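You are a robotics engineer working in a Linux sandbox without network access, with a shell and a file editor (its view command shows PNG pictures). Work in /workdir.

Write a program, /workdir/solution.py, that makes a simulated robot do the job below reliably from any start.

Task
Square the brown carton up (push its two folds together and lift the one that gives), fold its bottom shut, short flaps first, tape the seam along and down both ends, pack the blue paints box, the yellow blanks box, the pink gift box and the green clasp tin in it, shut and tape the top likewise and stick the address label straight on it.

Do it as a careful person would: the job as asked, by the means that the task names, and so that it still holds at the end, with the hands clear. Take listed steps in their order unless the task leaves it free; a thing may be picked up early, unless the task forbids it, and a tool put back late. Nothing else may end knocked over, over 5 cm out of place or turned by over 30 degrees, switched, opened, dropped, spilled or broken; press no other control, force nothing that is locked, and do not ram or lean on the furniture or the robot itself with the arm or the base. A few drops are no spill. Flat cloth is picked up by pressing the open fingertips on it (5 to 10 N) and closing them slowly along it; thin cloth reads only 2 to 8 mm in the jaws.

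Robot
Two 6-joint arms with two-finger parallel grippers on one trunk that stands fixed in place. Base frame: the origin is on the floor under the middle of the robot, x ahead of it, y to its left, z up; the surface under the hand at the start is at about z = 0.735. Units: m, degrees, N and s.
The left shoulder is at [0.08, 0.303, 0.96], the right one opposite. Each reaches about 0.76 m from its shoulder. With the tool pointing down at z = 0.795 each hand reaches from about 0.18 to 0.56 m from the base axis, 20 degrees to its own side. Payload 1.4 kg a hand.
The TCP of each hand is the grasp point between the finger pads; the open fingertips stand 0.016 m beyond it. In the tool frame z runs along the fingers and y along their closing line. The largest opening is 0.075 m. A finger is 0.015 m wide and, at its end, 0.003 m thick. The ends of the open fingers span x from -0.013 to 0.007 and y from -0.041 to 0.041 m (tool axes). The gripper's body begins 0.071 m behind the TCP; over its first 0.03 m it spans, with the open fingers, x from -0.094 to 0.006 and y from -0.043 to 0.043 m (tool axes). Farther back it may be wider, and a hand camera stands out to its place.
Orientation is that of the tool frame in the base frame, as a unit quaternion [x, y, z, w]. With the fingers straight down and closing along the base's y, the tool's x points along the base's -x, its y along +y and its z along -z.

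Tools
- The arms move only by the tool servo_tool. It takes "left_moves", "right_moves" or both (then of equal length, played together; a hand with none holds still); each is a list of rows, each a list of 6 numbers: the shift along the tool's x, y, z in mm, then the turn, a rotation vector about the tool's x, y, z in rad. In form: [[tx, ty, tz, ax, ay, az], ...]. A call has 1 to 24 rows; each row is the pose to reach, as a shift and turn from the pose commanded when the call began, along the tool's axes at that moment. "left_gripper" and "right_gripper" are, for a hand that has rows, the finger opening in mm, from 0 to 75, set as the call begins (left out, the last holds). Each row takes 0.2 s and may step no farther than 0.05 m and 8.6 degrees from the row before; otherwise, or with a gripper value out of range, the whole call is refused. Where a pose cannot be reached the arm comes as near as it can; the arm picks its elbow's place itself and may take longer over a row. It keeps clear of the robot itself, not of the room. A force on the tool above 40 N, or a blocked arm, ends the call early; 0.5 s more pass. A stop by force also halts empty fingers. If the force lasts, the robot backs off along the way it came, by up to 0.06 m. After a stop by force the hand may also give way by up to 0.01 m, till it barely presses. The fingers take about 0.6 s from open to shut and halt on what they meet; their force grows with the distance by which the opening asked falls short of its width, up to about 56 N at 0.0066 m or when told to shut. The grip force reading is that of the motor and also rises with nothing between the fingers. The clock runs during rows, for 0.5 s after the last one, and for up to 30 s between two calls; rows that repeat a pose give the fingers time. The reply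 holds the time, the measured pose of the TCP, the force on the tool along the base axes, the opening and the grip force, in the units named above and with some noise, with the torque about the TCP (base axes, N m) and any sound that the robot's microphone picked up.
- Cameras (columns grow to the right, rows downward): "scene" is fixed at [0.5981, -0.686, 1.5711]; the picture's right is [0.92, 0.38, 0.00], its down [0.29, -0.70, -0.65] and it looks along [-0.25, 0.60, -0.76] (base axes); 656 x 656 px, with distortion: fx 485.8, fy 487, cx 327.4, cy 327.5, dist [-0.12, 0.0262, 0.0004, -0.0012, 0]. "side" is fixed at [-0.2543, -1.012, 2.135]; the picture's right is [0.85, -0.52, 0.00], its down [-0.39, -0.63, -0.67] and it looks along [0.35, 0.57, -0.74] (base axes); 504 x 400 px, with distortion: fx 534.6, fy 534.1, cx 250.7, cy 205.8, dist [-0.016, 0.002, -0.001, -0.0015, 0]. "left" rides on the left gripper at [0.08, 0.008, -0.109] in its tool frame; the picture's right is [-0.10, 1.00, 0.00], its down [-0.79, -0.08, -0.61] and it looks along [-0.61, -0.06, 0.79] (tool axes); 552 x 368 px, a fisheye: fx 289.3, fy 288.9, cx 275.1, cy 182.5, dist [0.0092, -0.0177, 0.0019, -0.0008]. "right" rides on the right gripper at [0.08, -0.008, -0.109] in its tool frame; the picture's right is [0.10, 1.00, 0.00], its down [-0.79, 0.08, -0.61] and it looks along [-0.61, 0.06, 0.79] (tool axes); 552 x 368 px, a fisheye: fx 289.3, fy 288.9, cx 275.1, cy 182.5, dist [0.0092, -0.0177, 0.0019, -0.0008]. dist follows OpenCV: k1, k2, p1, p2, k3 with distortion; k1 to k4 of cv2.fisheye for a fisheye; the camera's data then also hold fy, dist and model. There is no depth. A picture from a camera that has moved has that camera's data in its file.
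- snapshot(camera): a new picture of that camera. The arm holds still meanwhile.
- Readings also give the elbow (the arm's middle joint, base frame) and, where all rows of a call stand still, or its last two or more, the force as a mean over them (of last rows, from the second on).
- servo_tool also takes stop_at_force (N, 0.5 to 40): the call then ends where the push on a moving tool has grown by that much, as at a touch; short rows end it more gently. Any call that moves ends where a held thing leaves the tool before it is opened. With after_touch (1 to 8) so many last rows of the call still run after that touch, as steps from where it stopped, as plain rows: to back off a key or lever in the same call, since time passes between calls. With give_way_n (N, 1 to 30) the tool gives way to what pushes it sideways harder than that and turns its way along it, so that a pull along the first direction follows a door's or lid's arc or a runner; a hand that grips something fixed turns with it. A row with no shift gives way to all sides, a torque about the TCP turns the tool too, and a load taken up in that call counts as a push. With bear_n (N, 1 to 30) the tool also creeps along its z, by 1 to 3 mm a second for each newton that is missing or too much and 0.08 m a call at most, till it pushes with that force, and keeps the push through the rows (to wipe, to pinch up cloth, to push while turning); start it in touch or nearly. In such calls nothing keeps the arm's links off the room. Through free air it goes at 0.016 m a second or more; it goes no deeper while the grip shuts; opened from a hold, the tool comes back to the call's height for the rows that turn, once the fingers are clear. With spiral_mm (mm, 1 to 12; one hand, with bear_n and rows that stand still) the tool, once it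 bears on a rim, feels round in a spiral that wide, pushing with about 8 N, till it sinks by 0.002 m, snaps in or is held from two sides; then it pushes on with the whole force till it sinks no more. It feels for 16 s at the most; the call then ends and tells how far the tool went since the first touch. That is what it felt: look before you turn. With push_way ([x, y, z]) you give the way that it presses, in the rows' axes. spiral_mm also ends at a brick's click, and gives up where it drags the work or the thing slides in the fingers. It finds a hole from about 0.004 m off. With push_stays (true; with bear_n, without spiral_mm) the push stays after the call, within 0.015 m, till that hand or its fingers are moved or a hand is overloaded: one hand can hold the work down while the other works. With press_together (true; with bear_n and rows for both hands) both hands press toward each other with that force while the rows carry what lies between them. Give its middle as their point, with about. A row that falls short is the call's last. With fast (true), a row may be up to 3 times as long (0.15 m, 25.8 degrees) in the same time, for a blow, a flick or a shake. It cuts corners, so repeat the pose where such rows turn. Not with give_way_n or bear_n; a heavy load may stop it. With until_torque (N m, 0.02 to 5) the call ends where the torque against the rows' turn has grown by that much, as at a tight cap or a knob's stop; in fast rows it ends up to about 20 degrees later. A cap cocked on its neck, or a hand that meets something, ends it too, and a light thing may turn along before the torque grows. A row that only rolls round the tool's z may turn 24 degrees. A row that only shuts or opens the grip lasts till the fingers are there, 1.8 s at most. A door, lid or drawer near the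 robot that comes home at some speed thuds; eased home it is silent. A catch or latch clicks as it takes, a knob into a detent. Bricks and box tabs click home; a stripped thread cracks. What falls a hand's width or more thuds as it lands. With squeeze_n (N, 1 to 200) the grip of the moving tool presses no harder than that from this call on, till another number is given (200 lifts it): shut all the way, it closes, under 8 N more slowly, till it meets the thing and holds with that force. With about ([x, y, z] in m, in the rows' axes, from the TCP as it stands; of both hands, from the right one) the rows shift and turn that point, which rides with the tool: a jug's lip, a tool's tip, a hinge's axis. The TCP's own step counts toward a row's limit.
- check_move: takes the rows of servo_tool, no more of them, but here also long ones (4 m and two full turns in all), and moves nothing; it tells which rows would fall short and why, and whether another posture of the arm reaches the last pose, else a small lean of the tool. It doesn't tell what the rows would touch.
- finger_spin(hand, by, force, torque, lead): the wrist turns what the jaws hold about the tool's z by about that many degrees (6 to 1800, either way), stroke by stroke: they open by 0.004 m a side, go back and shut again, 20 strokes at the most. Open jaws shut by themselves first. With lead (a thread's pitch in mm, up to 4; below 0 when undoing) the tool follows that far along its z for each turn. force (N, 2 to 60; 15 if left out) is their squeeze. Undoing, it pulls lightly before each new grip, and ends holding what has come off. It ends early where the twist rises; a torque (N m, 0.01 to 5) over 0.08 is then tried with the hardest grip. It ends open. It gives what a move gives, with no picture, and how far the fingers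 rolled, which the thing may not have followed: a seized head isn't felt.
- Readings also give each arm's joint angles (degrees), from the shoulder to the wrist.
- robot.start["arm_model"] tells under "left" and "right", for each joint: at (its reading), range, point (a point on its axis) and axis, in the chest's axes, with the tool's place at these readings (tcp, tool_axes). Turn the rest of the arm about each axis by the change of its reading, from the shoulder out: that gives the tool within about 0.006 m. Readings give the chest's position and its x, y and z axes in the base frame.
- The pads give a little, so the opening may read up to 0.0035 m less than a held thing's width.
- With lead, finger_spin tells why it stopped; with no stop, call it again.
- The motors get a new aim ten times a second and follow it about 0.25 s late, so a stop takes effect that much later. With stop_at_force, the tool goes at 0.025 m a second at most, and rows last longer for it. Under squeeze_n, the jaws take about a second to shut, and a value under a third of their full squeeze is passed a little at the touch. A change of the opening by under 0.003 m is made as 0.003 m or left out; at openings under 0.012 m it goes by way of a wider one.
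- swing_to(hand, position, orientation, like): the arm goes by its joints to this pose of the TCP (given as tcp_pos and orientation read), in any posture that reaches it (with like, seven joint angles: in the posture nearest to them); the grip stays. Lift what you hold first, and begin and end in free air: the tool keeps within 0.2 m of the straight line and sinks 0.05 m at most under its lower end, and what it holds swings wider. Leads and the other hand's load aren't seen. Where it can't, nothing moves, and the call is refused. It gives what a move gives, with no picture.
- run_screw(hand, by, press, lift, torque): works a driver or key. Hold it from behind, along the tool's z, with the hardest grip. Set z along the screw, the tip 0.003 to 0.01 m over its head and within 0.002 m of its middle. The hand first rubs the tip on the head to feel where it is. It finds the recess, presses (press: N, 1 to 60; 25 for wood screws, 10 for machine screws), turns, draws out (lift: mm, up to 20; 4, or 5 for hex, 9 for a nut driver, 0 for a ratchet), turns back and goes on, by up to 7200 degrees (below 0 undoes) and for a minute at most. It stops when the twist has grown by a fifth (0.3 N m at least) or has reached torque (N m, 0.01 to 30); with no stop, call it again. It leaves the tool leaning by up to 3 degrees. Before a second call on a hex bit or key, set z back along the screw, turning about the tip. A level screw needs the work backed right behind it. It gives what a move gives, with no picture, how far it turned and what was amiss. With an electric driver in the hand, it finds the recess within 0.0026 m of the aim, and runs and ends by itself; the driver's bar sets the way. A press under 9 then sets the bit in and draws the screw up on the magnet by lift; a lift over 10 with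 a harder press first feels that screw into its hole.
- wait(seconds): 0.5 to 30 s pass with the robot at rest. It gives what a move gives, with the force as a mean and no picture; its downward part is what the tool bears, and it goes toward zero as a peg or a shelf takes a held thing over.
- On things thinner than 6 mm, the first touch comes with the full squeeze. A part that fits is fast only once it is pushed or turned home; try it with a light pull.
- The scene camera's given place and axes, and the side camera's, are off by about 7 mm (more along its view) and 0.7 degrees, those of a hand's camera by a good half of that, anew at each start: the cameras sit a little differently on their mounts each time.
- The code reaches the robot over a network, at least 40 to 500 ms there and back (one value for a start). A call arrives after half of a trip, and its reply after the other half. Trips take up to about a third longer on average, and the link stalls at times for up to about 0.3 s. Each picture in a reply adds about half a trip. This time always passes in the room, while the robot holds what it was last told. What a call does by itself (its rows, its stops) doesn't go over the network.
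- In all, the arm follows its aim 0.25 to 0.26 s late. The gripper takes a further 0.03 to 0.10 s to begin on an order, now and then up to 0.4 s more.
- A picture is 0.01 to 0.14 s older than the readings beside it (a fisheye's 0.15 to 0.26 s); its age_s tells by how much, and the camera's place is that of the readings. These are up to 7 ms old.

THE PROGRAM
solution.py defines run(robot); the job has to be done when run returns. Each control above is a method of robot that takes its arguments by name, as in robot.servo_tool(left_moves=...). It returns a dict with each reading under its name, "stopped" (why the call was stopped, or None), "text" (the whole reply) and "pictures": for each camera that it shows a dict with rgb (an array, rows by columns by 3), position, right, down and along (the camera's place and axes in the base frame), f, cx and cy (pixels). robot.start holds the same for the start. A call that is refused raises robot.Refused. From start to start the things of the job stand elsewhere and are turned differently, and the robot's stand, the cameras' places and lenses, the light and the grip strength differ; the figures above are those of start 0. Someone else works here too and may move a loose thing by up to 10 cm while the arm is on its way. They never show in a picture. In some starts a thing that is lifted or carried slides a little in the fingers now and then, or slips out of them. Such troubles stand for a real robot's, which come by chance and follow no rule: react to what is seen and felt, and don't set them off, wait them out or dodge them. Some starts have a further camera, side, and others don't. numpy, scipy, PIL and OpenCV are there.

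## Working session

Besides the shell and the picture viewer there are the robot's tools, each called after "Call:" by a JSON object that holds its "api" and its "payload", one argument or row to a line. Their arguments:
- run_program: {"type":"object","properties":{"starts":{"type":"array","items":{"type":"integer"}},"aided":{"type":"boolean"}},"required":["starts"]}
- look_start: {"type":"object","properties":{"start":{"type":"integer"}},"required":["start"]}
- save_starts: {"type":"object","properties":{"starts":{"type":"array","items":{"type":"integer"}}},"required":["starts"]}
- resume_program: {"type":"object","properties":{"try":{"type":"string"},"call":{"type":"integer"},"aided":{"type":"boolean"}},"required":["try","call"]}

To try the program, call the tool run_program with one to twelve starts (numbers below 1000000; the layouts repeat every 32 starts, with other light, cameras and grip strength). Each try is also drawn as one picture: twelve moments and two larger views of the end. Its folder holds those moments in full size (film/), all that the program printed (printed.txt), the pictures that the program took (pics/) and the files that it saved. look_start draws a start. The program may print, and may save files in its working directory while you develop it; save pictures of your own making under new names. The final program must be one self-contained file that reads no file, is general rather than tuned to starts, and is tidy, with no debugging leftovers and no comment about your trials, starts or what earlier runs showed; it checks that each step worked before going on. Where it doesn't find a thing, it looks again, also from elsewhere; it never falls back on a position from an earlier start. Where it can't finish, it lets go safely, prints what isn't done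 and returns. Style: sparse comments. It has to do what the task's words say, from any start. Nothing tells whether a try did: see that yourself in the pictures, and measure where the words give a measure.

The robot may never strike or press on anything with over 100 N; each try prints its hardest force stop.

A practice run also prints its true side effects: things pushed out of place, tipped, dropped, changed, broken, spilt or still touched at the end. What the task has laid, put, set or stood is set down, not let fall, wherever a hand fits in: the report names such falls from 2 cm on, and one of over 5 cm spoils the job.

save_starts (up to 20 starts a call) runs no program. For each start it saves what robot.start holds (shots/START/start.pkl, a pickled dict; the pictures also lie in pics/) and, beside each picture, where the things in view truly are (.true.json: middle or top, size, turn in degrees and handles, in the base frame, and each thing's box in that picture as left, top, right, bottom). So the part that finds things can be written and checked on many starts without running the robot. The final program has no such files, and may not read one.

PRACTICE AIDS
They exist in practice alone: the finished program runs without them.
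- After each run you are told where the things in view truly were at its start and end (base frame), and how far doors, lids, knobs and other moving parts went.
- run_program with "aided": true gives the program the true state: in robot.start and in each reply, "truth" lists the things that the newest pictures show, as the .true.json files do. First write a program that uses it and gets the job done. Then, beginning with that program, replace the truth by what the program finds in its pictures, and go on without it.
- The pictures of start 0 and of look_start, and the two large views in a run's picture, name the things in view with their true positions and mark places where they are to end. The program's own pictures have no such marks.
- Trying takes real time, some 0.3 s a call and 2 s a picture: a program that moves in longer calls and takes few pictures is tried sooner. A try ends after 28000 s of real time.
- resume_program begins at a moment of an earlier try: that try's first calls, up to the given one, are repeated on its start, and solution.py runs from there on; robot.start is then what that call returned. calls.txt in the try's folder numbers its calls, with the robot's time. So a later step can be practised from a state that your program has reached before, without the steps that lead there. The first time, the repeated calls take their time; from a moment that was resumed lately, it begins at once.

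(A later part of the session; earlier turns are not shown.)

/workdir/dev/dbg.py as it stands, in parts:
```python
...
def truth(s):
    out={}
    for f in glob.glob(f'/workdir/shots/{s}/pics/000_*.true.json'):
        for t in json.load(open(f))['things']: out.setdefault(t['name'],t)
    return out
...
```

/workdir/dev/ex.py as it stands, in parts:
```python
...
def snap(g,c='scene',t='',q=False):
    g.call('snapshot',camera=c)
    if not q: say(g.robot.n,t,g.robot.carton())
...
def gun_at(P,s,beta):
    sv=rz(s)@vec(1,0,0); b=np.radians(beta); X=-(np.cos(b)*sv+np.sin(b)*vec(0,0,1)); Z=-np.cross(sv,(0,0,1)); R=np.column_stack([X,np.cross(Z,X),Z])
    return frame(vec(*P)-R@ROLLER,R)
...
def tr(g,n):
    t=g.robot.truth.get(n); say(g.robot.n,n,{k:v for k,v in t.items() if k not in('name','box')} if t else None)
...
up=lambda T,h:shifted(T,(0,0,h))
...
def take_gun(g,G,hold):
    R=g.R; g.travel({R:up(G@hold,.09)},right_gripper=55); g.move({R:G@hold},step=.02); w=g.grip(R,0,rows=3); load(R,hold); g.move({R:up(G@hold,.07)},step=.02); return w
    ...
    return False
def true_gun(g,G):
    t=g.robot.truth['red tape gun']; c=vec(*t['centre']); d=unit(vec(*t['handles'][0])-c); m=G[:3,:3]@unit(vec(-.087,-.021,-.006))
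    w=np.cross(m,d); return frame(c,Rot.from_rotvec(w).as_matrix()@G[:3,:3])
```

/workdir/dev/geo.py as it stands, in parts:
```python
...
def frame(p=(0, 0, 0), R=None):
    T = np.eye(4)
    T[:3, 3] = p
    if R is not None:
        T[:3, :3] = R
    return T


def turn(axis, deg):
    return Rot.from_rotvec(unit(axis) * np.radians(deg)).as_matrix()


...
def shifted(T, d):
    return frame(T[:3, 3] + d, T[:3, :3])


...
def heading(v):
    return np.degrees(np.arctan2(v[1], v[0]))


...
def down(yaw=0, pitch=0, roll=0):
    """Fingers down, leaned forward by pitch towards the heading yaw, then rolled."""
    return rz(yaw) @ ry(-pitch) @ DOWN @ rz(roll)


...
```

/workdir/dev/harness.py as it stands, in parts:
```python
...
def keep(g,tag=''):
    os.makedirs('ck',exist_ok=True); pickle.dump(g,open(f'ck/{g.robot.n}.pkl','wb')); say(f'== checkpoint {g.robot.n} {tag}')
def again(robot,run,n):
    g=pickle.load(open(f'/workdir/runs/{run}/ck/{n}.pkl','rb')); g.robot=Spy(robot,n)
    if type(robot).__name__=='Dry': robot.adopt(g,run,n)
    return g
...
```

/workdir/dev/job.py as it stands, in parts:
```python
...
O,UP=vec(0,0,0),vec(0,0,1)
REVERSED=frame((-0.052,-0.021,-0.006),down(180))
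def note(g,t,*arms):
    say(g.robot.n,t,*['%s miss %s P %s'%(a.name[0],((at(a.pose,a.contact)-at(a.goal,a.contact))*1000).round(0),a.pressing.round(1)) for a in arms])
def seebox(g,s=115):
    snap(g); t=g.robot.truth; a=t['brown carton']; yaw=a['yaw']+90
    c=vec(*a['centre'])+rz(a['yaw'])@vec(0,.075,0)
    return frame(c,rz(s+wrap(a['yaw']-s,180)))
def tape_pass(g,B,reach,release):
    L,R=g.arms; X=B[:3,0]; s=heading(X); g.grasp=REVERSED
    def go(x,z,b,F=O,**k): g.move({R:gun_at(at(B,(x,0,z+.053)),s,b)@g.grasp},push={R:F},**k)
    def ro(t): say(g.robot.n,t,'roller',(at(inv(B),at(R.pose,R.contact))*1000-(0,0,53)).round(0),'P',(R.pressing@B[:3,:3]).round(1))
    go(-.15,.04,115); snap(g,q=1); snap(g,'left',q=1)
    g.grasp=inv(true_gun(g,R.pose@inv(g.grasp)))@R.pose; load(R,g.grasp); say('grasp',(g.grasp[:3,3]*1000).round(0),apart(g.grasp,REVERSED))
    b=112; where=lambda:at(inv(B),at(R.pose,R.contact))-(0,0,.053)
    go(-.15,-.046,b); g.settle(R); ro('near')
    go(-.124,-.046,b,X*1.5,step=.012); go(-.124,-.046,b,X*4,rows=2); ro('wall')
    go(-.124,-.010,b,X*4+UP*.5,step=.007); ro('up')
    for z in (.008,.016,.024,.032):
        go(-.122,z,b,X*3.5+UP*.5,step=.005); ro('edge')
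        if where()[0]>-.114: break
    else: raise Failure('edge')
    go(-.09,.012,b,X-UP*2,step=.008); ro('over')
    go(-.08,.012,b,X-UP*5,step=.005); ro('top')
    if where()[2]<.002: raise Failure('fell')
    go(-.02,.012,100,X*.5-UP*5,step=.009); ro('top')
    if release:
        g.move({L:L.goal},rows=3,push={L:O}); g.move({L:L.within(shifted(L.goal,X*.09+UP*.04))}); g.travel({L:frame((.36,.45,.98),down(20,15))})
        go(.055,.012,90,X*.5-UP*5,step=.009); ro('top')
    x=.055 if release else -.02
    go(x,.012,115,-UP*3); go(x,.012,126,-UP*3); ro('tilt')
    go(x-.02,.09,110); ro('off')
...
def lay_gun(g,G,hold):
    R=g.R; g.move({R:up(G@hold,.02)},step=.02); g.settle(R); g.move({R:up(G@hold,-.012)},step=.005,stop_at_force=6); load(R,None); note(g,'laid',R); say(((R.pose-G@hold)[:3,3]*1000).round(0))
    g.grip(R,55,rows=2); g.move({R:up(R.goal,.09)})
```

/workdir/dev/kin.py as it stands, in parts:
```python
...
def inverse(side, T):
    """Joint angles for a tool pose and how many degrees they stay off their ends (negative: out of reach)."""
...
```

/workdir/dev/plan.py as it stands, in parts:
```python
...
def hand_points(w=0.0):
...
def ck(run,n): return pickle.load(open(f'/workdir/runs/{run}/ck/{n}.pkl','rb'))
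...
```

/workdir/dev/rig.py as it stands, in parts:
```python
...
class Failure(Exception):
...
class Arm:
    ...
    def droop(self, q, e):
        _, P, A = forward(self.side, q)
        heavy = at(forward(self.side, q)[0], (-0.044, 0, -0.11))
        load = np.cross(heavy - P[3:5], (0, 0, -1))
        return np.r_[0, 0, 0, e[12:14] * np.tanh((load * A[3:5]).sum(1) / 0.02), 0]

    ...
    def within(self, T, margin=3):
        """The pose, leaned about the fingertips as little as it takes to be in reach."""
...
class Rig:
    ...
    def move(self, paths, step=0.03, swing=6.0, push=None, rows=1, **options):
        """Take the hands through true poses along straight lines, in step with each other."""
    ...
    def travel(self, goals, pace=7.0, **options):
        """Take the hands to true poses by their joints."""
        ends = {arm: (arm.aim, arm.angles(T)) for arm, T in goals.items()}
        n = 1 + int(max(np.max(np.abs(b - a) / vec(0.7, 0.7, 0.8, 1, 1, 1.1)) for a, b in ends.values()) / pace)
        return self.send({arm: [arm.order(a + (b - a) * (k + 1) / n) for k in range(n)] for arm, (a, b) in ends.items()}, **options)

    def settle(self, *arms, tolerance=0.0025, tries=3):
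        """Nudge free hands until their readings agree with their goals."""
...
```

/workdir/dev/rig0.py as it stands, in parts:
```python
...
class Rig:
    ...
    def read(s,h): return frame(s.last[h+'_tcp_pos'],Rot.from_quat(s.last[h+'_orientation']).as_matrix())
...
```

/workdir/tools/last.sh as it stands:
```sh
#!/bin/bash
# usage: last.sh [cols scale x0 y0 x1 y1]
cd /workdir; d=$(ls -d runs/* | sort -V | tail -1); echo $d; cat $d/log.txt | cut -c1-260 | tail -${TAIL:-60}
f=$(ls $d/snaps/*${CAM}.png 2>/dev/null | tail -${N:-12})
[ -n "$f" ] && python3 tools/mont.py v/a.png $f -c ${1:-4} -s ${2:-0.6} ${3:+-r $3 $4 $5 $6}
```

```bash
cd /workdir; cat tools/dry.py tools/log.sh dev/see0.py dev/dbg.py tools/mont.py
```

```text
"""kinematic dry run of solution.py: only tells about reach and exceptions"""
import sys,os,glob,shutil; sys.path.insert(0,'/workdir/dev'); sys.path.insert(0,'/workdir')
from plan import *
os.makedirs('/tmp/dry',exist_ok=True); os.chdir('/tmp/dry')
class Dry:
    Refused=RuntimeError
    def __init__(s): s.start=pickle.load(open('/workdir/shots/10/start.pkl','rb')); s.rows=0
    def adopt(s,g,run,n):
        s.g=g; s.truth=[]
        for f in sorted(glob.glob(f'/workdir/runs/{run}/snaps/*_scene.pkl')):
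            if int(os.path.basename(f)[:4])<=n: s.pic,s.truth=pickle.load(open(f,'rb'))
        g.robot._take({'truth':s.truth})
    def reply(s):
        r={'stopped':None,'text':'','truth':s.truth}
        for a in s.g.arms:
            q=inverse(a.side,a.sent)[0]-DRAG*a.way-a.sag(a.aim); T=forward(a.side,q)[0]; n=a.name
            r.update({n+'_tcp_pos':T[:3,3],n+'_orientation':Rot.from_matrix(T[:3,:3]).as_quat(),n+'_joint angles':[-a.side*q[0],q[1],0,q[2],q[3],90+a.side*q[4],-a.side*q[5]],n+'_grip_width':0.02,n+'_ft_force':[0,0,0]})
        return r
    def servo_tool(s,**k): s.rows+=len(k.get('left_moves') or k['right_moves'])+3; return s.reply()
    def wait(s,**k): return s.reply()
    def snapshot(s,camera): return dict(s.reply(),pictures={camera:s.start['pictures'][camera]})
import solution; d=Dry(); solution.run(d); print('dry seconds',d.rows*.2)
#!/bin/bash
tools/last.sh "$@" | sed -E 's/ dq \[[^]]*\] F \[[^]]*\]//; s/ (rw|bwk)=[-0-9.]*//g; s/np.float64//g; s/ (bbfk|fbf|lbf|rbf|lw)=(9[0-9]|89)[0-9.]*//g'
from geo import *
from scipy.optimize import least_squares, minimize
TABLE=0.735
def sample(img,uv):
    m=np.asarray(uv,np.float32).reshape(-1,1,2)
    out=np.concatenate([cv2.remap(img,m[i:i+30000],None,cv2.INTER_LINEAR,borderMode=cv2.BORDER_REPLICATE) for i in range(0,len(m),30000)])
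    return out.reshape(uv.shape[:-1]+img.shape[2:])
def prepare(v):
    c=cv2.GaussianBlur(v.rgb.astype(np.float32),(0,0),0.7)+4
    L=np.log(c); ab=np.dstack([L[...,0]-L[...,1],L[...,1]-L[...,2]]); g=c.mean(2)
    gx,gy=np.meshgrid(np.linspace(.25,.75,40),np.linspace(-.6,.65,80))
    uv=v.pixel(np.dstack([gx,gy,np.full_like(gx,TABLE)]).reshape(-1,3)); uv=uv[inside(v,uv)]
    s,l=sample(ab,uv),sample(g,uv); k=(l>80)&(np.abs(s-0.04).max(1)<0.16)
    s,l=s[k],l[k]; m=np.median(s,0)
    for r in (.08,.05,.04): k=np.abs(s-m).max(1)<r; m=np.median(s[k],0)
    v.ab=(ab-m).astype(np.float32); v.grey=g/np.median(l[k])
    t=v.ab@vec(.2,.31).astype(np.float32)/0.1361; off=np.abs(v.ab@vec(.31,-.2).astype(np.float32))/0.369
    v.card=(np.clip(t,0,1)*np.clip((1.9-t)/0.3,0,1)*np.clip((0.12-off)/0.05,0,1)*np.clip((v.grey-.25)/.15,0,1)).astype(np.float32)
    dark=((v.grey<0.45)&(t<0.6)).astype(np.uint8)
    v.dark=cv2.dilate(cv2.morphologyEx(dark,cv2.MORPH_OPEN,np.ones((7,7))),np.ones((7,7))).astype(np.float32)
    return v
def inside(v,uv,m=3): return (uv[...,0]>m)&(uv[...,0]<v.w-1-m)&(uv[...,1]>m)&(uv[...,1]<v.h-1-m)
def seg(a,b,inward,kind,gap=0.008,trim=0.004):
    a,b=vec(*a),vec(*b); L=np.linalg.norm(b-a); u=(b-a)/L
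    s=np.linspace(trim,L-trim,max(2,int(L/gap)))
    return [(a+u*t,u,vec(*inward),kind) for t in s]
def pack(items): return [np.array(x) for x in zip(*items)]
def search(v,T,P,U,I,kind,reach):
    uv=v.pixel(P,T); t=v.pixel(P+U*1e-3,T)-uv; n=np.c_[t[:,1],-t[:,0]]/np.linalg.norm(t,axis=1,keepdims=True)
    n*=np.where(((v.pixel(P+I*1e-3,T)-uv)*n).sum(1)>0,-1,1)[:,None]
    s=np.arange(-reach-2,reach+2.01,0.5); line=uv[:,None]+n[:,None]*s[None,:,None]
    c,g=sample(v.card,line),sample(v.grey,line)
    step=(c[:,:-8]*.5+c[:,2:-6]*.5-c[:,6:-2]*.5-c[:,8:]*.5)
    cg=c*g; step=0.5*step+0.5*(cg[:,2:-6]-cg[:,6:-2])/np.maximum(cg.max(1,keepdims=True),.4)
    dip=(np.minimum(g[:,:-8],g[:,8:])-g[:,4:-4])/np.maximum(g[:,:-8],.2)
    sc=np.where(kind[:,None]==0,step,dip*np.where(kind==1,2,8)[:,None]); s=s[4:-4]
    k=np.argmax(sc*(1-0.3*(s/reach)**2),1); i=np.arange(len(k)); k1=np.clip(k,1,len(s)-2)
    a,b,d=sc[i,k1-1],sc[i,k1],sc[i,k1+1]; off=np.clip(.5*(a-d)/np.minimum(a-2*b+d,-1e-6),-1,1)*.5
    hit=uv+n*(s[k1]+off)[:,None]
    ok=(k==k1)&(b>0.3)&inside(v,hit)&(sample(v.dark,hit)<0.1)
    return hit,n,ok
def flat_edges():
    z=lambda y:0.0128 if y<0.035 else 0.0128-(y-0.035)/0.15*0.0058
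    P=lambda x,y:(x,y,z(y)); E=[]
    for s in (-1,1):
        E+=seg(P(s*.127,-.182),P(s*.127,.032),(-s,0,0),0)+seg(P(s*.123,.038),P(s*.123,.182),(-s,0,0),0)
        E+=seg(P(s*.051,-.182),P(s*.127,-.182),(0,1,0),0)+seg(P(s*.051,.182),P(s*.123,.182),(0,-1,0),0)
        E+=seg(P(s*.055,.035),P(s*.123,.035),(0,1,0),1,0.004)
        E+=seg(P(s*.051,-.182),P(s*.051,.032),(1,0,0),2)+seg(P(s*.047,.038),P(s*.047,.182),(1,0,0),2)
    E+=seg(P(-.051,-.185),P(.051,-.185),(0,1,0),0)+seg(P(-.047,.185),P(.047,.185),(0,-1,0),0)
    return pack(E)
def coarse(v,C):
    gx,gy=np.meshgrid(np.linspace(-.16,.16,33),np.linspace(-.22,.22,45)); P=np.c_[gx.ravel(),gy.ravel(),np.full(gx.size,.01)]
    w=np.where((np.abs(P[:,0])<.125)&(np.abs(P[:,1])<.185),1.,-1.); P=at(C,P)
    img=(v.card*2-1)*(1-v.dark); x=np.zeros(3)
    for sig in (8,3):
        b=cv2.GaussianBlur(img,(0,0),sig)
        def cost(x):
            uv=v.pixel(P,v.T@twist(np.r_[0,0,0,x])); return -(sample(b,uv)*w*inside(v,uv)).sum()
        x=minimize(cost,x,method='Nelder-Mead',options=dict(initial_simplex=x+np.vstack([np.zeros(3),np.eye(3)*.04]),xatol=1e-3,fatol=.1)).x
    return np.r_[0,0,0,x]
def locate(v,C):
    P,U,I,K=flat_edges(); P=at(C,P); U=U@C[:3,:3].T; I=I@C[:3,:3].T
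    x=coarse(v,C)
    for reach in (14,9,6,4,3,3):
        hit,n,ok=search(v,v.T@twist(x),P,U,I,K,reach)
        if reach>5: ok&=K<2
        f=lambda x:np.r_[((v.pixel(P[ok],v.T@twist(x))-hit[ok])*n[ok]).sum(1),x[:3]/0.03]
        r=least_squares(f,x,loss='soft_l1' if reach>5 else 'cauchy',f_scale=max(.6,reach/6)); x=r.x
    return v.T@twist(x),hit[ok],np.median(np.abs(f(x))),P,r.jac
import json, glob, pickle, os, numpy as np, cv2
from geo import *
def load(png):
    d=json.load(open(png[:-4]+'.json')); d['rgb']=cv2.imread(png)[:,:,::-1]
    return View(d, png)
def start(s): return pickle.load(open(f'/workdir/shots/{s}/start.pkl','rb'))
def truth(s):
    out={}
    for f in glob.glob(f'/workdir/shots/{s}/pics/000_*.true.json'):
        for t in json.load(open(f))['things']: out.setdefault(t['name'],t)
    return out
def canvas(v,s=2): return cv2.resize(v.rgb[:,:,::-1],None,fx=s,fy=s,interpolation=cv2.INTER_CUBIC)
def line(im,v,pts,col=(0,255,0),s=2,closed=False,T=None):
    pts=np.array(pts,float)
    if closed: pts=np.vstack([pts,pts[:1]])
    P=np.vstack([np.linspace(a,b,12) for a,b in zip(pts[:-1],pts[1:])])
    uv=(v.pixel(P,T)+.5)*s-.5
    cv2.polylines(im,[np.round(np.clip(uv,-5000,5000)*16).astype(np.int32)],False,col,1,cv2.LINE_AA,4)
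def dots(im,uv,col=(0,0,255),s=2,r=1):
    for p in np.reshape(uv,(-1,2)): cv2.circle(im,tuple(np.round(((np.clip(p,-3000,3000)+.5)*s-.5)*16).astype(int).tolist()),r*16,col,-1,cv2.LINE_AA,4)
def mont(ims,out,cols=3,scale=1):
    ims=[cv2.resize(i,None,fx=scale,fy=scale,interpolation=cv2.INTER_AREA) if scale!=1 else i for i in ims]
    h=max(i.shape[0] for i in ims); w=max(i.shape[1] for i in ims); rows=(len(ims)+cols-1)//cols
    M=np.zeros((rows*h,min(cols,len(ims))*w,3),np.uint8)
    for k,im in enumerate(ims):
        r,c=divmod(k,cols); M[r*h:r*h+im.shape[0],c*w:c*w+im.shape[1]]=im if im.ndim==3 else im[...,None]
    cv2.imwrite(out,M)
def text(im,t,y=14): cv2.putText(im,t,(3,y),cv2.FONT_HERSHEY_SIMPLEX,0.5,(0,255,255),1,cv2.LINE_AA)
import sys, cv2, numpy as np
def montage(files, out, cols=4, scale=1.0, crop=None, labels=None):
    ims=[]
    for i,f in enumerate(files):
        im=cv2.imread(f) if isinstance(f,str) else f
        if im is None: continue
        if crop: im=im[crop[1]:crop[3],crop[0]:crop[2]]
        im=cv2.resize(im,None,fx=scale,fy=scale,interpolation=cv2.INTER_CUBIC if scale>1 else cv2.INTER_AREA)
        lab = labels[i] if labels else (f[-28:] if isinstance(f,str) else str(i))
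        cv2.putText(im,lab,(3,12),cv2.FONT_HERSHEY_SIMPLEX,0.4,(0,255,255),1)
        ims.append(im)
    h=max(i.shape[0] for i in ims); w=max(i.shape[1] for i in ims)
    rows=(len(ims)+cols-1)//cols
    M=np.zeros((rows*h,cols*w,3),np.uint8)
    for k,im in enumerate(ims):
        r,c=divmod(k,cols); M[r*h:r*h+im.shape[0],c*w:c*w+im.shape[1]]=im
    cv2.imwrite(out,M)
if __name__=='__main__':
    import argparse
    a=argparse.ArgumentParser(); a.add_argument('out'); a.add_argument('files',nargs='+'); a.add_argument('-c',type=int,default=4); a.add_argument('-s',type=float,default=1.0); a.add_argument('-r',type=int,nargs=4,default=None)
    x=a.parse_args(); montage(x.files,x.out,x.c,x.s,x.r)
```

```bash
cd /workdir; ls runs/045_start10 runs/045_start10/snaps runs/045_start10/ck; cat tools/last.sh; cat runs/045_start10/log.txt | cut -c1-220
```

```text
runs/045_start10:
calls.txt
ck
film
film.png
log.txt
pics
printed.txt
snaps
solution.py

runs/045_start10/ck:
146.pkl
159.pkl
173.pkl
189.pkl

runs/045_start10/snaps:
0124_scene.pkl
0124_scene.png
0126_scene.pkl
0126_scene.png
0127_left.pkl
0127_left.png
0146_scene.pkl
0146_scene.png
0159_scene.pkl
0159_scene.png
0165_scene.pkl
0165_scene.png
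0167_scene.pkl
0167_scene.png
0169_scene.pkl
0169_scene.png
0173_scene.pkl
0173_scene.png
0179_scene.pkl
0179_scene.png
0181_scene.pkl
0181_scene.png
0183_scene.pkl
0183_scene.png
0185_scene.pkl
0185_scene.png
0189_scene.pkl
0189_scene.png
#!/bin/bash
# usage: last.sh [cols scale x0 y0 x1 y1]
cd /workdir; d=$(ls -d runs/* | sort -V | tail -1); echo $d; cat $d/log.txt | cut -c1-260 | tail -${TAIL:-60}
f=$(ls $d/snaps/*${CAM}.png 2>/dev/null | tail -${N:-12})
[ -n "$f" ] && python3 tools/mont.py v/a.png $f -c ${1:-4} -s ${2:-0.6} ${3:+-r $3 $4 $5 $6}
124  C[0.503, 0.038, 0.861] y119 t90 bbfk=90.5 bwk=88.5 fbf=89.8 lbf=95.4 rbf=95.2 rw=91.5
[0.437 0.002 0.861]
grasp [-63. -28. -19.] (np.float64(0.018455696537303723), np.float64(2.5515133083644317))
131 near roller [-149.    1.  -45.] P [-0.5  1.4  1.4]
133 wall roller [-126.   -7.  -38.] P [ 4.4  0.6 -0.8]
  [134] servo_tool None ['heard: rip']
134 up roller [-124.   -4.   -2.] P [ 4.2  0.3 -0.2]
  [135] servo_tool None ['heard: rip']
135 edge roller [-82.   9.  20.] P [-0.4  1.3  0.3]
136 over roller [-73.   9.  10.] P [-0.2 -0.3 -1.5]
137 top roller [-65.   9.   9.] P [-0.1 -0.3 -4.1]
  [138] servo_tool None ['heard: rip, rip']
138 top roller [-29.   2.  11.] P [ 1.3 -1.3 -5.5]
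  [142] servo_tool None ['heard: rip, rip']
142 top roller [46.  0. 11.] P [ 0.7 -0.2 -4.8]
  [143] servo_tool None ['heard: rip']
144 tilt roller [52.  4.  5.] P [ 0.7 -1.  -2.8]
  [145] servo_tool None ['heard: snap']
145 off roller [ 33. -11. 108.] P [-0.2  0.8 -0.9]
146  C[0.501, 0.041, 0.861] y119 t90 bbfk=90.5 bwk=88.7 fbf=90 lbf=94.6 lw=91.3 rbf=95.1 rw=91.3
== checkpoint 146 
155 laid r miss [ 2. -2.  8.] P [ 0.7 -0.7  2.3]
[ 2. -2. -4.]
157 red tape gun {'centre': [0.546, -0.41, 0.764], 'size': [0.307, 0.125, 0.058], 'yaw': -85.0, 'tilt': 0, 'foot_top_z': [0.735, 0.793], 'handles': [[0.521, -0.318, 0.764]], 'n': 157}
159  C[0.501, 0.041, 0.861] y119 t90 bbfk=90.5 bwk=88.7 fbf=90 lbf=94.6 lw=91.3 rbf=95.1 rw=91.3
== checkpoint 159 
163 clasp l miss [1. 0. 0.] P [ 2.8 -4.5 -0.6] r miss [ 0.  2. -6.] P [-3.1  3.1  2. ]
164 turn l miss [1. 0. 0.] P [ 0.3 -5.2 -0.2] r miss [-0.  0. -3.] P [-0.2  5.5 -0.2]
165  C[0.509, 0.012, 0.863] y95 t90 bbfk=90.4 bwk=88.7 fbf=90 lbf=94.5 lw=91.3 rbf=95.1 rw=91.3
166 turn l miss [-2.  0. -1.] P [-1.7 -4.4  0.3] r miss [-2.  0. -1.] P [ 2.7  5.  -0.6]
167  C[0.5, -0.024, 0.863] y68 t90 bbfk=90.4 bwk=88.7 fbf=90 lbf=94.5 lw=91.3 rbf=95.1 rw=91.3
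168 turn l miss [-2.  1.  2.] P [-3.7 -3.   0.3] r miss [-2. -1. -4.] P [4.3 3.  0.5]
169  C[0.481, -0.053, 0.863] y40 t90 bbfk=90.4 bwk=88.7 fbf=90 lbf=94.5 lw=91.3 rbf=95.1 rw=91.3
173  C[0.48, -0.055, 0.861] y41 t90 bbfk=90.4 bwk=88.7 fbf=90 lbf=94.5 lw=91.3 rbf=95 rw=91.3
== checkpoint 173 
177 clasp l miss [1. 1. 1.] P [ 4.4 -4.  -1.9] r miss [-0.  2. -6.] P [-3.8  2.4  2. ]
178 turn l miss [-2.  0. -1.] P [ 1.9 -4.5  0.1] r miss [-1. -1. -5.] P [-1.6  4.6  0.8]
179  C[0.455, -0.073, 0.863] y19 t90 bbfk=90.4 bwk=88.7 fbf=90 lbf=94.4 lw=91.3 rbf=95 rw=91.3
180 turn l miss [-5.  1. -0.] P [ 0.5 -5.5 -0.9] r miss [ 4.  0. -0.] P [-0.   5.1  0.2]
181  C[0.427, -0.074, 0.867] y-1 t92 bbfk=90.3 bwk=88.7 fbf=90 lbf=94.4 lw=91.3 rbf=95 rw=91.3
182 turn l miss [-4.  0. -1.] P [-2.1 -4.   0.5] r miss [ 2. -2. -1.] P [2.5 4.8 0.1]
183  C[0.391, -0.069, 0.865] y-27 t91 bbfk=90.3 bwk=88.7 fbf=89.9 lbf=94.4 lw=91.3 rbf=95 rw=91.3
184 turn l miss [-0.  0.  0.] P [-4.4 -2.5  0.8] r miss [-1. -0. -3.] P [4.  2.9 0.8]
185  C[0.364, -0.046, 0.863] y-53 t90 bbfk=90.3 bwk=88.7 fbf=89.9 lbf=94.4 lw=91.3 rbf=95 rw=91.3
189  C[0.365, -0.048, 0.861] y-52 t90 bbfk=90.3 bwk=88.7 fbf=89.9 lbf=94.4 lw=91.3 rbf=94.9 rw=91.3
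== checkpoint 189 
real time 105
```

View /workdir/runs/045_start10/snaps/0189_scene.png

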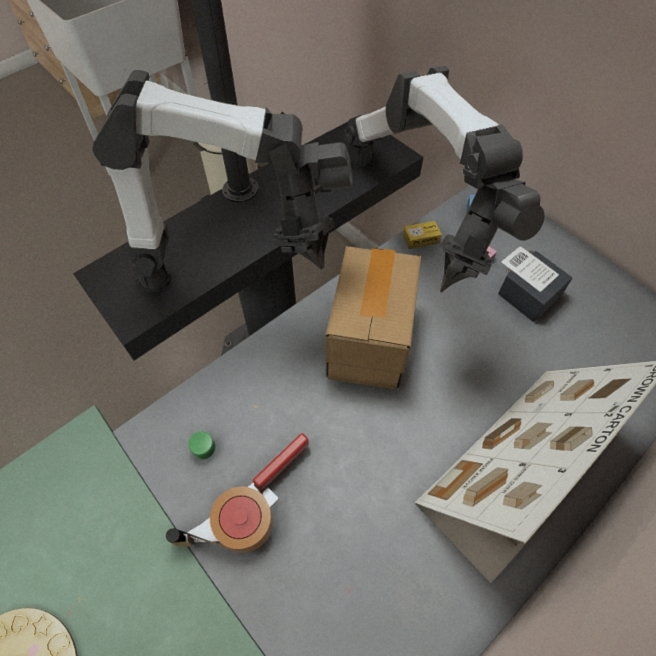

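```bash
cd /workdir; cat > /tmp/s1.py <<'E'
import sys; sys.path.insert(0,'/workdir/dev')
from plan import *
g=ck('045_start10',189); L,R=g.arms
HP=hand_points(.07)
def grasp(n,phi,toe,sign):
    d=turn(n,phi)@vec(0,0,-1); z=-n*np.sin(np.radians(toe))+np.cos(np.radians(toe))*d; y=sign*np.cross(n,d)
    return np.column_stack([np.cross(y,z),y,z])
for arm in (L,R):
 for s in (90,105,120):
  for x in (.40,.46,.52):
    out=[]
    n=rz(s)@vec(1,0,0)*arm.side
    for toe in (45,55,65):
      for sign in (1,-1):
        ph=np.arange(-105,106,15); room=[]
        for p in ph:
            T=tip(vec(x,0,TABLE+.10)+n*.112,grasp(n,p,toe,sign)); low=at(T,HP)[:,2].min()-TABLE
            room.append(min(arm.room(T),(low-.02)*1000))
        room=np.array(room); w=[room[i:i+7].min() for i in range(len(ph)-6)]; i=int(np.argmax(w))
        out.append((round(w[i]),toe,sign,int(ph[i]),int(ph[i+6])))
    print(arm.name,s,x,sorted(out)[::-1][:3])
E
python3 /tmp/s1.py
```

```text
left 90 0.4 [(12, 65, 1, -60, 30), (12, 55, 1, -60, 30), (10, 45, 1, -60, 30)]
left 90 0.46 [(12, 65, 1, -60, 30), (11, 55, 1, -60, 30), (10, 65, -1, -60, 30)]
left 90 0.52 [(14, 55, 1, -75, 15), (12, 65, 1, -75, 15), (10, 45, 1, -75, 15)]
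left 105 0.4 [(13, 55, -1, -30, 60), (9, 45, -1, -45, 45), (6, 65, -1, -30, 60)]
left 105 0.46 [(18, 55, -1, -45, 45), (11, 65, -1, -45, 45), (10, 45, -1, -60, 30)]
left 105 0.52 [(17, 45, -1, -60, 30), (12, 55, -1, -60, 30), (11, 65, -1, -45, 45)]
left 120 0.4 [(15, 45, -1, -30, 60), (7, 55, -1, -30, 60), (5, 65, -1, -15, 75)]
left 120 0.46 [(20, 45, -1, -45, 45), (13, 55, -1, -45, 45), (12, 65, -1, -30, 60)]
left 120 0.52 [(24, 45, -1, -45, 45), (20, 55, -1, -45, 45), (13, 65, -1, -45, 45)]
right 90 0.4 [(12, 65, 1, -45, 45), (11, 55, 1, -45, 45), (9, 65, -1, -45, 45)]
right 90 0.46 [(17, 55, 1, -30, 60), (12, 65, 1, -30, 60), (12, 45, 1, -30, 60)]
right 90 0.52 [(12, 65, 1, -15, 75), (7, 55, 1, -15, 75), (2, 45, 1, -15, 75)]
right 105 0.4 [(8, 55, 1, -15, 75), (7, 65, 1, -15, 75), (-1, 65, -1, -15, 75)]
right 105 0.46 [(1, 45, 1, -15, 75), (-1, 55, 1, -15, 75), (-4, 65, 1, 0, 90)]
right 105 0.52 [(-3, 45, 1, 0, 90), (-7, 55, 1, 0, 90), (-13, 55, -1, 0, 90)]
right 120 0.4 [(-9, 55, 1, 0, 90), (-14, 45, 1, 0, 90), (-16, 45, -1, -15, 75)]
right 120 0.46 [(-17, 45, -1, 0, 90), (-21, 45, 1, 0, 90), (-24, 55, -1, 0, 90)]
right 120 0.52 [(-34, 45, -1, 15, 105), (-42, 55, -1, 15, 105), (-48, 45, 1, 15, 105)]
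```

```bash
cd /workdir; cat > /tmp/s2.py <<'E'
import sys; sys.path.insert(0,'/workdir/dev')
from plan import *
g=ck('045_start10',189); L,R=g.arms
HP=hand_points(0); HO=hand_points(.07)
def grasp(n,phi,toe,spin):
    d=turn(n,phi)@vec(0,0,-1); z=-n*np.sin(np.radians(toe))+np.cos(np.radians(toe))*d; y=-np.cross(n,d)
    return np.column_stack([np.cross(y,z),y,z])@rz(spin)
for s in (100,110,120):
  for x in (.40,.46,.52):
    for y in (-.08,.06):
        out=[]; n=-rz(s)@vec(1,0,0)
        for toe in (30,40):
          for spin in (-120,-90,-60,60,90,120,180):
            for p in (0,15,30,45,60):
                rm=[]
                for z in (.063,.16):
                    c=vec(x,y,TABLE+z)+n*.112; T=tip(c,grasp(n,p,toe,spin)); P=at(T,HP); Q=P-c; k=(np.linalg.norm(Q,axis=1)>.05)&(np.linalg.norm(Q,axis=1)<.17)
                    rm+=[R.room(T),(P[:,2].min()-TABLE-.03)*1000,((Q[k]@n).min()+.002)*2000]
                out.append((round(min(rm)),toe,spin,p))
        m=-n; o2=[]
        for toe in (50,55):
          for p0 in (-60,-52,-45,-38,-30):
            rm=[L.room(tip(vec(x,y,TABLE+z)+m*.112,grasp(m,p0+a,toe,0),(-.013,0,.016))) for a,z in ((0,.115),(0,.075),(30,.16),(60,.16),(90,.075),(90,.063))]
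            low=at(tip(vec(x,y,TABLE+.063)+m*.112,grasp(m,p0+90,toe,0),(-.013,0,.016)),HO[HO[:,2]<-.05])[:,2].min()-TABLE
            o2.append((round(min(rm)),toe,p0,round(low*1000)))
        print(s,x,y,'R',sorted(out)[::-1][:2],'L',sorted(o2)[::-1][:2])
E
python3 /tmp/s2.py
```

```text
100 0.4 -0.08 R [(30, 40, 120, 15), (29, 40, 120, 30)] L [(19, 50, -45, 46), (18, 50, -38, 45)]
100 0.4 0.06 R [(30, 40, 120, 15), (29, 40, 120, 30)] L [(6, 55, -45, 36), (5, 50, -45, 46)]
100 0.46 -0.08 R [(30, 40, 120, 15), (29, 40, 120, 30)] L [(21, 50, -45, 46), (19, 50, -52, 46)]
100 0.46 0.06 R [(30, 40, 120, 15), (29, 40, 120, 30)] L [(9, 55, -52, 35), (5, 50, -52, 46)]
100 0.52 -0.08 R [(29, 40, 120, 30), (27, 40, 120, 45)] L [(21, 55, -52, 35), (17, 50, -60, 47)]
100 0.52 0.06 R [(30, 40, 120, 15), (29, 40, 120, 30)] L [(7, 55, -60, 35), (3, 50, -60, 47)]
110 0.4 -0.08 R [(29, 40, 120, 30), (27, 40, 120, 45)] L [(18, 50, -38, 45), (18, 50, -45, 46)]
110 0.4 0.06 R [(30, 40, 120, 15), (29, 40, 120, 30)] L [(6, 50, -30, 40), (4, 55, -30, 37)]
110 0.46 -0.08 R [(29, 40, 120, 30), (27, 40, 120, 45)] L [(22, 50, -45, 46), (19, 55, -45, 36)]
110 0.46 0.06 R [(30, 40, 120, 15), (29, 40, 120, 30)] L [(14, 55, -38, 37), (12, 55, -45, 36)]
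110 0.52 -0.08 R [(27, 40, 120, 45), (26, 40, 120, 30)] L [(25, 50, -52, 46), (21, 50, -45, 46)]
110 0.52 0.06 R [(29, 40, 120, 30), (27, 40, 120, 45)] L [(17, 50, -52, 46), (14, 55, -45, 36)]
120 0.4 -0.08 R [(29, 40, 120, 30), (27, 40, 120, 45)] L [(21, 50, -38, 45), (21, 50, -45, 46)]
120 0.4 0.06 R [(29, 40, 120, 30), (27, 40, 120, 45)] L [(0, 50, -30, 40), (-2, 55, -30, 37)]
120 0.46 -0.08 R [(27, 40, 120, 45), (19, 40, 90, 30)] L [(27, 50, -45, 46), (22, 55, -38, 37)]
120 0.46 0.06 R [(29, 40, 120, 30), (27, 40, 120, 45)] L [(13, 50, -30, 40), (11, 55, -30, 37)]
120 0.52 -0.08 R [(26, 40, 120, 45), (18, 40, 90, 45)] L [(27, 50, -52, 46), (25, 55, -45, 36)]
120 0.52 0.06 R [(27, 40, 120, 45), (18, 40, 90, 45)] L [(21, 50, -45, 46), (18, 50, -38, 45)]
```

```bash
cd /workdir; cat >> dev/job.py <<'E'
def clasp(n,phi,toe,spin=0):
    d=turn(n,phi)@-UP; z=-n*np.sin(np.radians(toe))+np.cos(np.radians(toe))*d; y=-np.cross(n,d)
    return np.column_stack([np.cross(y,z),y,z])@rz(spin)
def roll(g,c,s,first,to,look=True):
    """a quarter roll of the carton about its long axis, top away from the robot; c: the middle of its walls"""
    L,R=g.arms; n=rz(s)@vec(1,0,0); a0=0 if first else 90
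    corners=np.array([(y,z) for y in (-.077,.077) for z in (.052,-.127)])
    def low(a):
        a=np.radians(a); return -(corners[:,1]*np.cos(a)-corners[:,0]*np.sin(a)).min()
    def poses(a,gap=0,lift=0):
        u=a/90; m=vec(*(c[:2]*(1-u)+to[:2]*u),TABLE+low(a0+a)+lift)+turn(n,a0+a)@vec(0,0,-.012)
        return {L:tip(m+n*(.1118+gap),clasp(n,a-45,52),L.contact),R:tip(m-n*(.1118+gap+.003),clasp(-n,30,40,120))}
    sq=lambda F:{L:-n*F,R:n*F}
    L.contact=vec(-.013,0,.016)
    g.travel({k:k.within(up(T,.06)) for k,T in poses(0,.03).items()},left_gripper=70,right_gripper=0); g.move(poses(0,.02)); g.settle(L,R)
    g.move(poses(0),step=.008,push=sq(1)); g.move(poses(0),rows=2,push=sq(6)); note(g,'clasp',L,R); snap(g)
    for part in (((0,.015),(12,.015),(25,.012),(35,.012),(45,.012)),((60,.012),(75,.012),(90,.012))):
        way=[poses(a,0,h) for a,h in part]; g.move({k:[w[k] for w in way] for k in g.arms},step=.012,swing=5); note(g,'roll',L,R); snap(g)
    g.move(poses(90,0,-.002),step=.006); g.move(poses(90),rows=2,push=sq(0)); g.move(poses(90,.025)); snap(g); L.contact=TIP
E
cat > solution.py <<'E'
import sys; sys.path.insert(0,'/workdir/dev')
from job import *
@guarded
def run(robot):
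    g=again(robot,'045_start10',189); L,R=g.arms
    B=seebox(g); say(B[:3,3],heading(B[:3,0]))
    hold=lambda h:tip(at(B,(.07,0,.053+h)),B[:3,:3]@down(180,30))
    g.move({L:L.within(up(L.goal,.03)),R:frame((.33,-.25,.98),down(0,20))}); g.travel({L:hold(.04)},left_gripper=50); g.move({L:hold(0)},step=.012); g.move({L:hold(0)},rows=2,push={L:-UP*12})
    G=frame((0.546,-0.41,0.764),rz(-85)); s=heading(B[:3,0])
    say(take_gun(g,G,REVERSED)); g.move({R:up(R.goal,.1)}); g.travel({R:gun_at(at(B,(-.19,0,.1)),s,120)@REVERSED}); keep(g)
    B=seebox(g); tape_pass(g,B,0,False); snap(g); keep(g)
    G=frame((0.55,-0.40,0.764),rz(-82))
    g.move({R:gun_at(at(B,(-.2,0,.11)),s,115)@REVERSED})
    g.travel({R:up(G@REVERSED,.17)}); g.move({R:up(G@REVERSED,.07)}); lay_gun(g,G,REVERSED); tr(g,'red tape gun')
    g.move({L:L.goal},rows=2,push={L:O}); g.move({R:frame((.40,-.25,.98),down(0,20)),L:L.within(shifted(L.goal,B[:3,0]*.09+UP*.03))})
    B=seebox(g); keep(g); c=B[:3,3]
    roll(g,c,heading(B[:3,0]),True,vec(.45,0,0)); tr(g,'brown carton'); keep(g)
    roll(g,vec(.45,0,0),heading(B[:3,0]),False,vec(.45,0,0)); tr(g,'brown carton'); keep(g)
E
python3 tools/dry.py; tail -5 /tmp/dry/log.txt
```

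```text
EXC ", line 11, in run
    B=seebox(g); tape_pass(g,B,0,False); snap(g); keep(g)
                 ~~~~~~~~~^^^^^^^^^^^^^
  File "/workdir/dev/job.py", line 15, in tape_pass
    g.grasp=inv(true_gun(g,R.pose@inv(g.grasp)))@R.pose; load(R,g.grasp); say('grasp',(g.grasp[:3,3]*1000).round(0),apart(g.grasp,REVERSED))
                ~~~~~~~~^^^^^^^^^^^^^^^^^^^^^^^
  File "/workdir/dev/ex.py", line 83, in true_gun
    t=g.robot.truth['red tape gun']; c=vec(*t['centre']); d=unit(vec(*t['handles'][0])-c); m=G[:3,:3]@unit(vec(-.087,-.021,-.006))
      ~~~~~~~~~~~~~^^^^^^^^^^^^^^^^
KeyError: 'red tape gun'

dry seconds 25.200000000000003
    t=g.robot.truth['red tape gun']; c=vec(*t['centre']); d=unit(vec(*t['handles'][0])-c); m=G[:3,:3]@unit(vec(-.087,-.021,-.006))
      ~~~~~~~~~~~~~^^^^^^^^^^^^^^^^
KeyError: 'red tape gun'

real time 0
```

```bash
cd /workdir; sed -i 's/m=G\[:3,:3\]@unit(vec(-.087,-.021,-.006))/m=G[:3,:3]@unit(vec(-.093,-.018,0))/' dev/ex.py
python3 - <<'E'
s=open('/workdir/dev/ex.py').read()
s=s.replace("def true_gun(g,G):\n","def true_gun(g,G):\n    if g.robot.truth.get('red tape gun',{}).get('n',-9)<g.robot.n-2: return G\n")
open('/workdir/dev/ex.py','w').write(s)
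E
python3 tools/dry.py; tail -5 /tmp/dry/log.txt
```

```text
EXC Traceback (most recent call last):
  File "/workdir/dev/harness.py", line 49, in run
    try: f(robot)
         ~^^^^^^^
  File "/workdir/solution.py", line 11, in run
    B=seebox(g); tape_pass(g,B,0,False); snap(g); keep(g)
                 ~~~~~~~~~^^^^^^^^^^^^^
  File "/workdir/dev/job.py", line 26, in tape_pass
    if where()[2]<.002: raise Failure('fell')
                        ^^^^^^^^^^^^^^^^^^^^^
rig.Failure: fell

dry seconds 34.6
    if where()[2]<.002: raise Failure('fell')
                        ^^^^^^^^^^^^^^^^^^^^^
rig.Failure: fell

real time 0
```

```bash
cd /workdir; python3 - <<'E'
s=open('/workdir/tools/dry.py').read()
s=s.replace("q=inverse(a.side,a.sent)[0]-DRAG*a.way-a.sag(a.aim);","e=a.error; q=a.aim-e[:6]+e[6:12]*a.way-a.droop(a.aim-e[:6],e);")
open('/workdir/tools/dry.py','w').write(s)
s=open('/workdir/dev/job.py').read()
s=s.replace("else: raise Failure('edge')","else: say('EDGE not found')")
open('/workdir/dev/job.py','w').write(s)
E
python3 tools/dry.py; tail -5 /tmp/dry/log.txt
```

```text
dry seconds 95.4
  [256] servo_tool None ['']
257  C[0.365, -0.048, 0.861] y-52 t90 bbfk=90.3 bwk=88.7 fbf=89.9 lbf=94.4 lw=91.3 rbf=94.9 rw=91.3
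257 brown carton {'centre': [0.365, -0.048, 0.861], 'size': [0.22, 0.101, 0.004], 'yaw': -52.0, 'tilt': 90, 'foot_top_z': [0.811, 0.912], 'n': 257}
== checkpoint 257 
real time 1
```

Call:
{"api": "resume_program", "payload": {
  "try": "045_start10",
  "call": 189,
  "aided": true
}}

```text
start 10: the program ran to its end; ended at 396 s after 71 calls; force stops 2, the hardest at 44 N; side effects: order back bottom is still touched; order front bottom is still touched; picture: runs/046_start10/film.png
truly, at the start (base frame, m): brown carton middle [0.423, 0.124, 0.737], turned -90.0 degrees; blue paints box middle [0.332, 0.482, 0.754], turned -51.0 degrees; brown carton inside top [0.378, 0.124, 0.813], turned -90.0 degrees; yellow blanks box middle [0.291, 0.311, 0.752], turned 64.0 degrees; pink gift box middle [0.424, 0.381, 0.749], turned 3.0 degrees; green clasp tin middle [0.391, -0.422, 0.752], turned -113.0 degrees; address label middle [0.558, 0.384, 0.81], turned -90.0 degrees; brown carton back bottom flap middle [0.334, -0.026, 0.746], turned to 0.0 degrees (shut 90.0, open 0.0); brown carton back wall middle [0.423, -0.026, 0.746], turned to 178.0 degrees (shut 90.0, open 0.0); brown carton right wall middle [0.423, -0.061, 0.739], turned to 2.0 degrees (shut 90.0, open 0.0); brown carton front bottom flap middle [0.334, 0.124, 0.737], turned to 0.0 degrees (shut 90.0, open 0.0); brown carton left bottom flap middle [0.338, 0.159, 0.743], turned to 0.0 degrees (shut 90.0, open 0.0); brown carton back top flap middle [0.512, -0.026, 0.746], turned to 0.0 degrees (shut 90.0, open 0.0); brown carton left wall middle [0.423, 0.159, 0.743], turned to 2.0 degrees (shut 90.0, open 0.0); red tape gun middle [0.446, -0.252, 0.764], turned 2.0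 degrees; brown carton front top flap middle [0.512, 0.124, 0.737], turned to 0.0 degrees (shut 90.0, open 0.0)
truly, at the end (base frame, m): brown carton middle [0.4, 0.0, 0.861], turned -59.0 degrees; blue paints box middle [0.332, 0.482, 0.754], turned -51.0 degrees; brown carton inside top [0.466, 0.04, 0.905], turned -59.0 degrees; yellow blanks box middle [0.291, 0.311, 0.752], turned 64.0 degrees; pink gift box middle [0.424, 0.381, 0.749], turned 3.0 degrees; green clasp tin middle [0.391, -0.422, 0.752], turned -113.0 degrees; address label middle [0.558, 0.384, 0.81], turned -90.0 degrees; brown carton left bottom flap middle [0.427, 0.105, 0.904], turned to 94.1 degrees (shut 90.0, open 0.0); brown carton front bottom flap middle [0.433, 0.02, 0.911], turned to 90.5 degrees (shut 90.0, open 0.0); brown carton right top flap middle [0.521, -0.054, 0.775], turned to 1.1 degrees (shut 90.0, open 0.0); brown carton right wall middle [0.523, -0.054, 0.86], turned to 91.4 degrees (shut 90.0, open 0.0); brown carton back bottom flap middle [0.497, 0.063, 0.91], turned to 90.5 degrees (shut 90.0, open 0.0); brown carton left wall middle [0.406, 0.137, 0.86], turned to 91.4 degrees (shut 90.0, open 0.0); brown carton right bottom flap middle [0.502, -0.022, 0.904], turned to 95.0 degrees (shut 90.0, open 0.0); brown carton back wall middle [0.529, 0.083, 0.859], turned to 88.6 degrees (shut 90.0, open 0.0); brown carton left top flap middle [0.405, 0.137, 0.775], turned to -0.4 degrees (shut 90.0, open 0.0)
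truly, parts that move: brown carton back bottom flap turns from 90 (shut) to 0 (open) degrees: 0 at the start, 0 to 90.6 on the way, 90.5 at the end; brown carton back wall turns from 90 (shut) to 0 (open) degrees: 178 at the start, 88.5 to 178 on the way, 88.6 at the end; brown carton right wall turns from 90 (shut) to 0 (open) degrees: 2 at the start, 2 to 91.5 on the way, 91.4 at the end; brown carton front bottom flap turns from 90 (shut) to 0 (open) degrees: 0 at the start, 0 to 90.6 on the way, 90.5 at the end; brown carton left bottom flap turns from 90 (shut) to 0 (open) degrees: 0 at the start, 0 to 96.4 on the way, 94.1 at the end; brown carton back top flap turns from 90 (shut) to 0 (open) degrees: 0 at the start, 0 to 17.2 on the way, 4.3 at the end; brown carton left wall turns from 90 (shut) to 0 (open) degrees: 2 at the start, 2 to 91.5 on the way, 91.4 at the end; brown carton front top flap turns from 90 (shut) to 0 (open) degrees: 0 at the start, -20.4 to 4 on the way, -8.1 at the end
```

```bash
cd /workdir; N=6 CAM=scene TAIL=50 tools/log.sh 3 0.8 150 100 600 500
```

```text
runs/046_start10
209 wall roller [-124.    1.  -47.] P [3.5 1.2 1.3]
210 up roller [-123.   -2.  -10.] P [3.2 2.9 2.2]
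211 edge roller [-105.    0.   10.] P [0.8 4.1 2.7]
212 over roller [-91.   1.  10.] P [ 0.8  0.2 -1.2]
  [213] servo_tool None ['heard: rip']
213 top roller [-87.   1.   9.] P [ 1.2 -0.9 -4.3]
  [214] servo_tool None ['heard: rip, rip']
214 top roller [-31.  -3.  11.] P [ 0.4  2.  -2.9]
  [215] servo_tool None ['heard: rip']
216 tilt roller [-22.   3.   1.] P [ 0.   0.5 -1.5]
  [217] servo_tool None ['heard: snap']
217 off roller [-45.  -9. 103.] P [-0.6  4.   0.5]
218  C[0.37, -0.052, 0.861] y-51 t90
== checkpoint 218 
227 laid r miss [11.  0. 11.] P [-0.5 -0.1  2.5]
[10.  0. -1.]
229 red tape gun {'centre': [0.553, -0.399, 0.764], 'size': [0.307, 0.125, 0.058], 'yaw': -85.0, 'tilt': 0, 'foot_top_z': [0.735, 0.793], 'handles': [[0.528, -0.307, 0.764]], 'n': 229}
232  C[0.37, -0.052, 0.861] y-51 t90
== checkpoint 232 
  [236] servo_tool stopped in row 3 (left hand): the arm was blocked (hand on something outside); the commanded pose is now the measured one []
238 clasp l miss [ 19. -13.  93.] P [ 13.4 -11.3 -24. ] r miss [21. -5.  5.] P [-8.   7.2 -2.3]
239  C[0.386, -0.069, 0.861] y-47 t90
  [240] servo_tool stopped in row 12 (left hand): the arm was blocked (hand on something outside); the commanded pose is now the measured one []
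240 roll l miss [0. 0. 0.] P [ 0.1 -0.3  0. ] r miss [0. 0. 0.] P [ 0.3  0.2 -0.4]
241  C[0.329, -0.048, 0.861] y-61 t90
242 roll l miss [ 23. -24. 110.] P [ -1.2  -9.3 -30.5] r miss [-17.  15.   5.] P [-1.6  2.9 -0.4]
243  C[0.35, -0.037, 0.861] y-61 t91 btfk=17.2
  [244] servo_tool stopped in row 3 (left hand): the force on the tool passed its limit at 40 N (the readings are from after the stop); the commanded pose is now the measured one []
  [245] servo_tool stopped in row 7 (left hand): the force on the tool passed its limit at 44 N (the readings are from after the stop); the commanded pose is now the measured one []
  [246] servo_tool None ["left hand out of reach, approached as far as the arm can: row 8 (row 8: the arm would meet the robot's body; short by 0.014 m and 3.0 degrees)"]
247  C[0.333, -0.038, 0.861] y-64 t90 btfk=9.2
247 brown carton {'centre': [0.333, -0.038, 0.861], 'size': [0.22, 0.101, 0.004], 'yaw': -64.0, 'tilt': 90, 'foot_top_z': [0.811, 0.912], 'n': 247}
== checkpoint 247 
  [248] servo_tool stopped in row 15 (left hand): the arm was blocked (hand on something outside); the commanded pose is now the measured one []
  [249] servo_tool stopped in row 7 (left hand): the arm was blocked (hand on something outside); the commanded pose is now the measured one []
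  [250] servo_tool stopped in row 18 (left hand): the arm was blocked; the commanded pose is now the measured one []
251 clasp l miss [ 30. -50. 130.] P [ -0.7  -2.4 -17.4] r miss [ 1. -5. -5.] P [-4.2  6.5 -0.3]
252  C[0.402, -0.039, 0.858] y-60 t89 btfk=4.3 ftf=-20.4 rtf=2.6
  [253] servo_tool stopped in row 12 (left hand): the arm was blocked (hand on something outside); the commanded pose is now the measured one []
253 roll l miss [0. 0. 0.] P [-0.9  1.1  0.7] r miss [0. 0. 0.] P [ 0.1  0.1 -0.2]
254  C[0.389, -0.03, 0.87] y-56 t90 ftf=-9.5
255 roll l miss [ 44. -30. 119.] P [ -0.4  -2.2 -27.2] r miss [-12.  13.   8.] P [-2.4  2.8 -1. ]
256  C[0.402, -0.007, 0.858] y-58 t90 ftf=-17.6
  [257] servo_tool stopped in row 3 (left hand): the arm was blocked (hand on something outside); the commanded pose is now the measured one []
  [258] servo_tool stopped in row 9 (left hand): the arm was blocked (hand on something outside); the commanded pose is now the measured one []
  [259] servo_tool stopped in row 8 (left hand): the arm was blocked (hand on something outside); the commanded pose is now the measured one []
260  C[0.4, 0.0, 0.861] y-59 t91 ftf=-8.1
260 brown carton {'centre': [0.4, 0.0, 0.861], 'size': [0.22, 0.101, 0.004], 'yaw': -59.0, 'tilt': 91, 'foot_top_z': [0.81, 0.912], 'n': 260}
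== checkpoint 260 
real time 140
```

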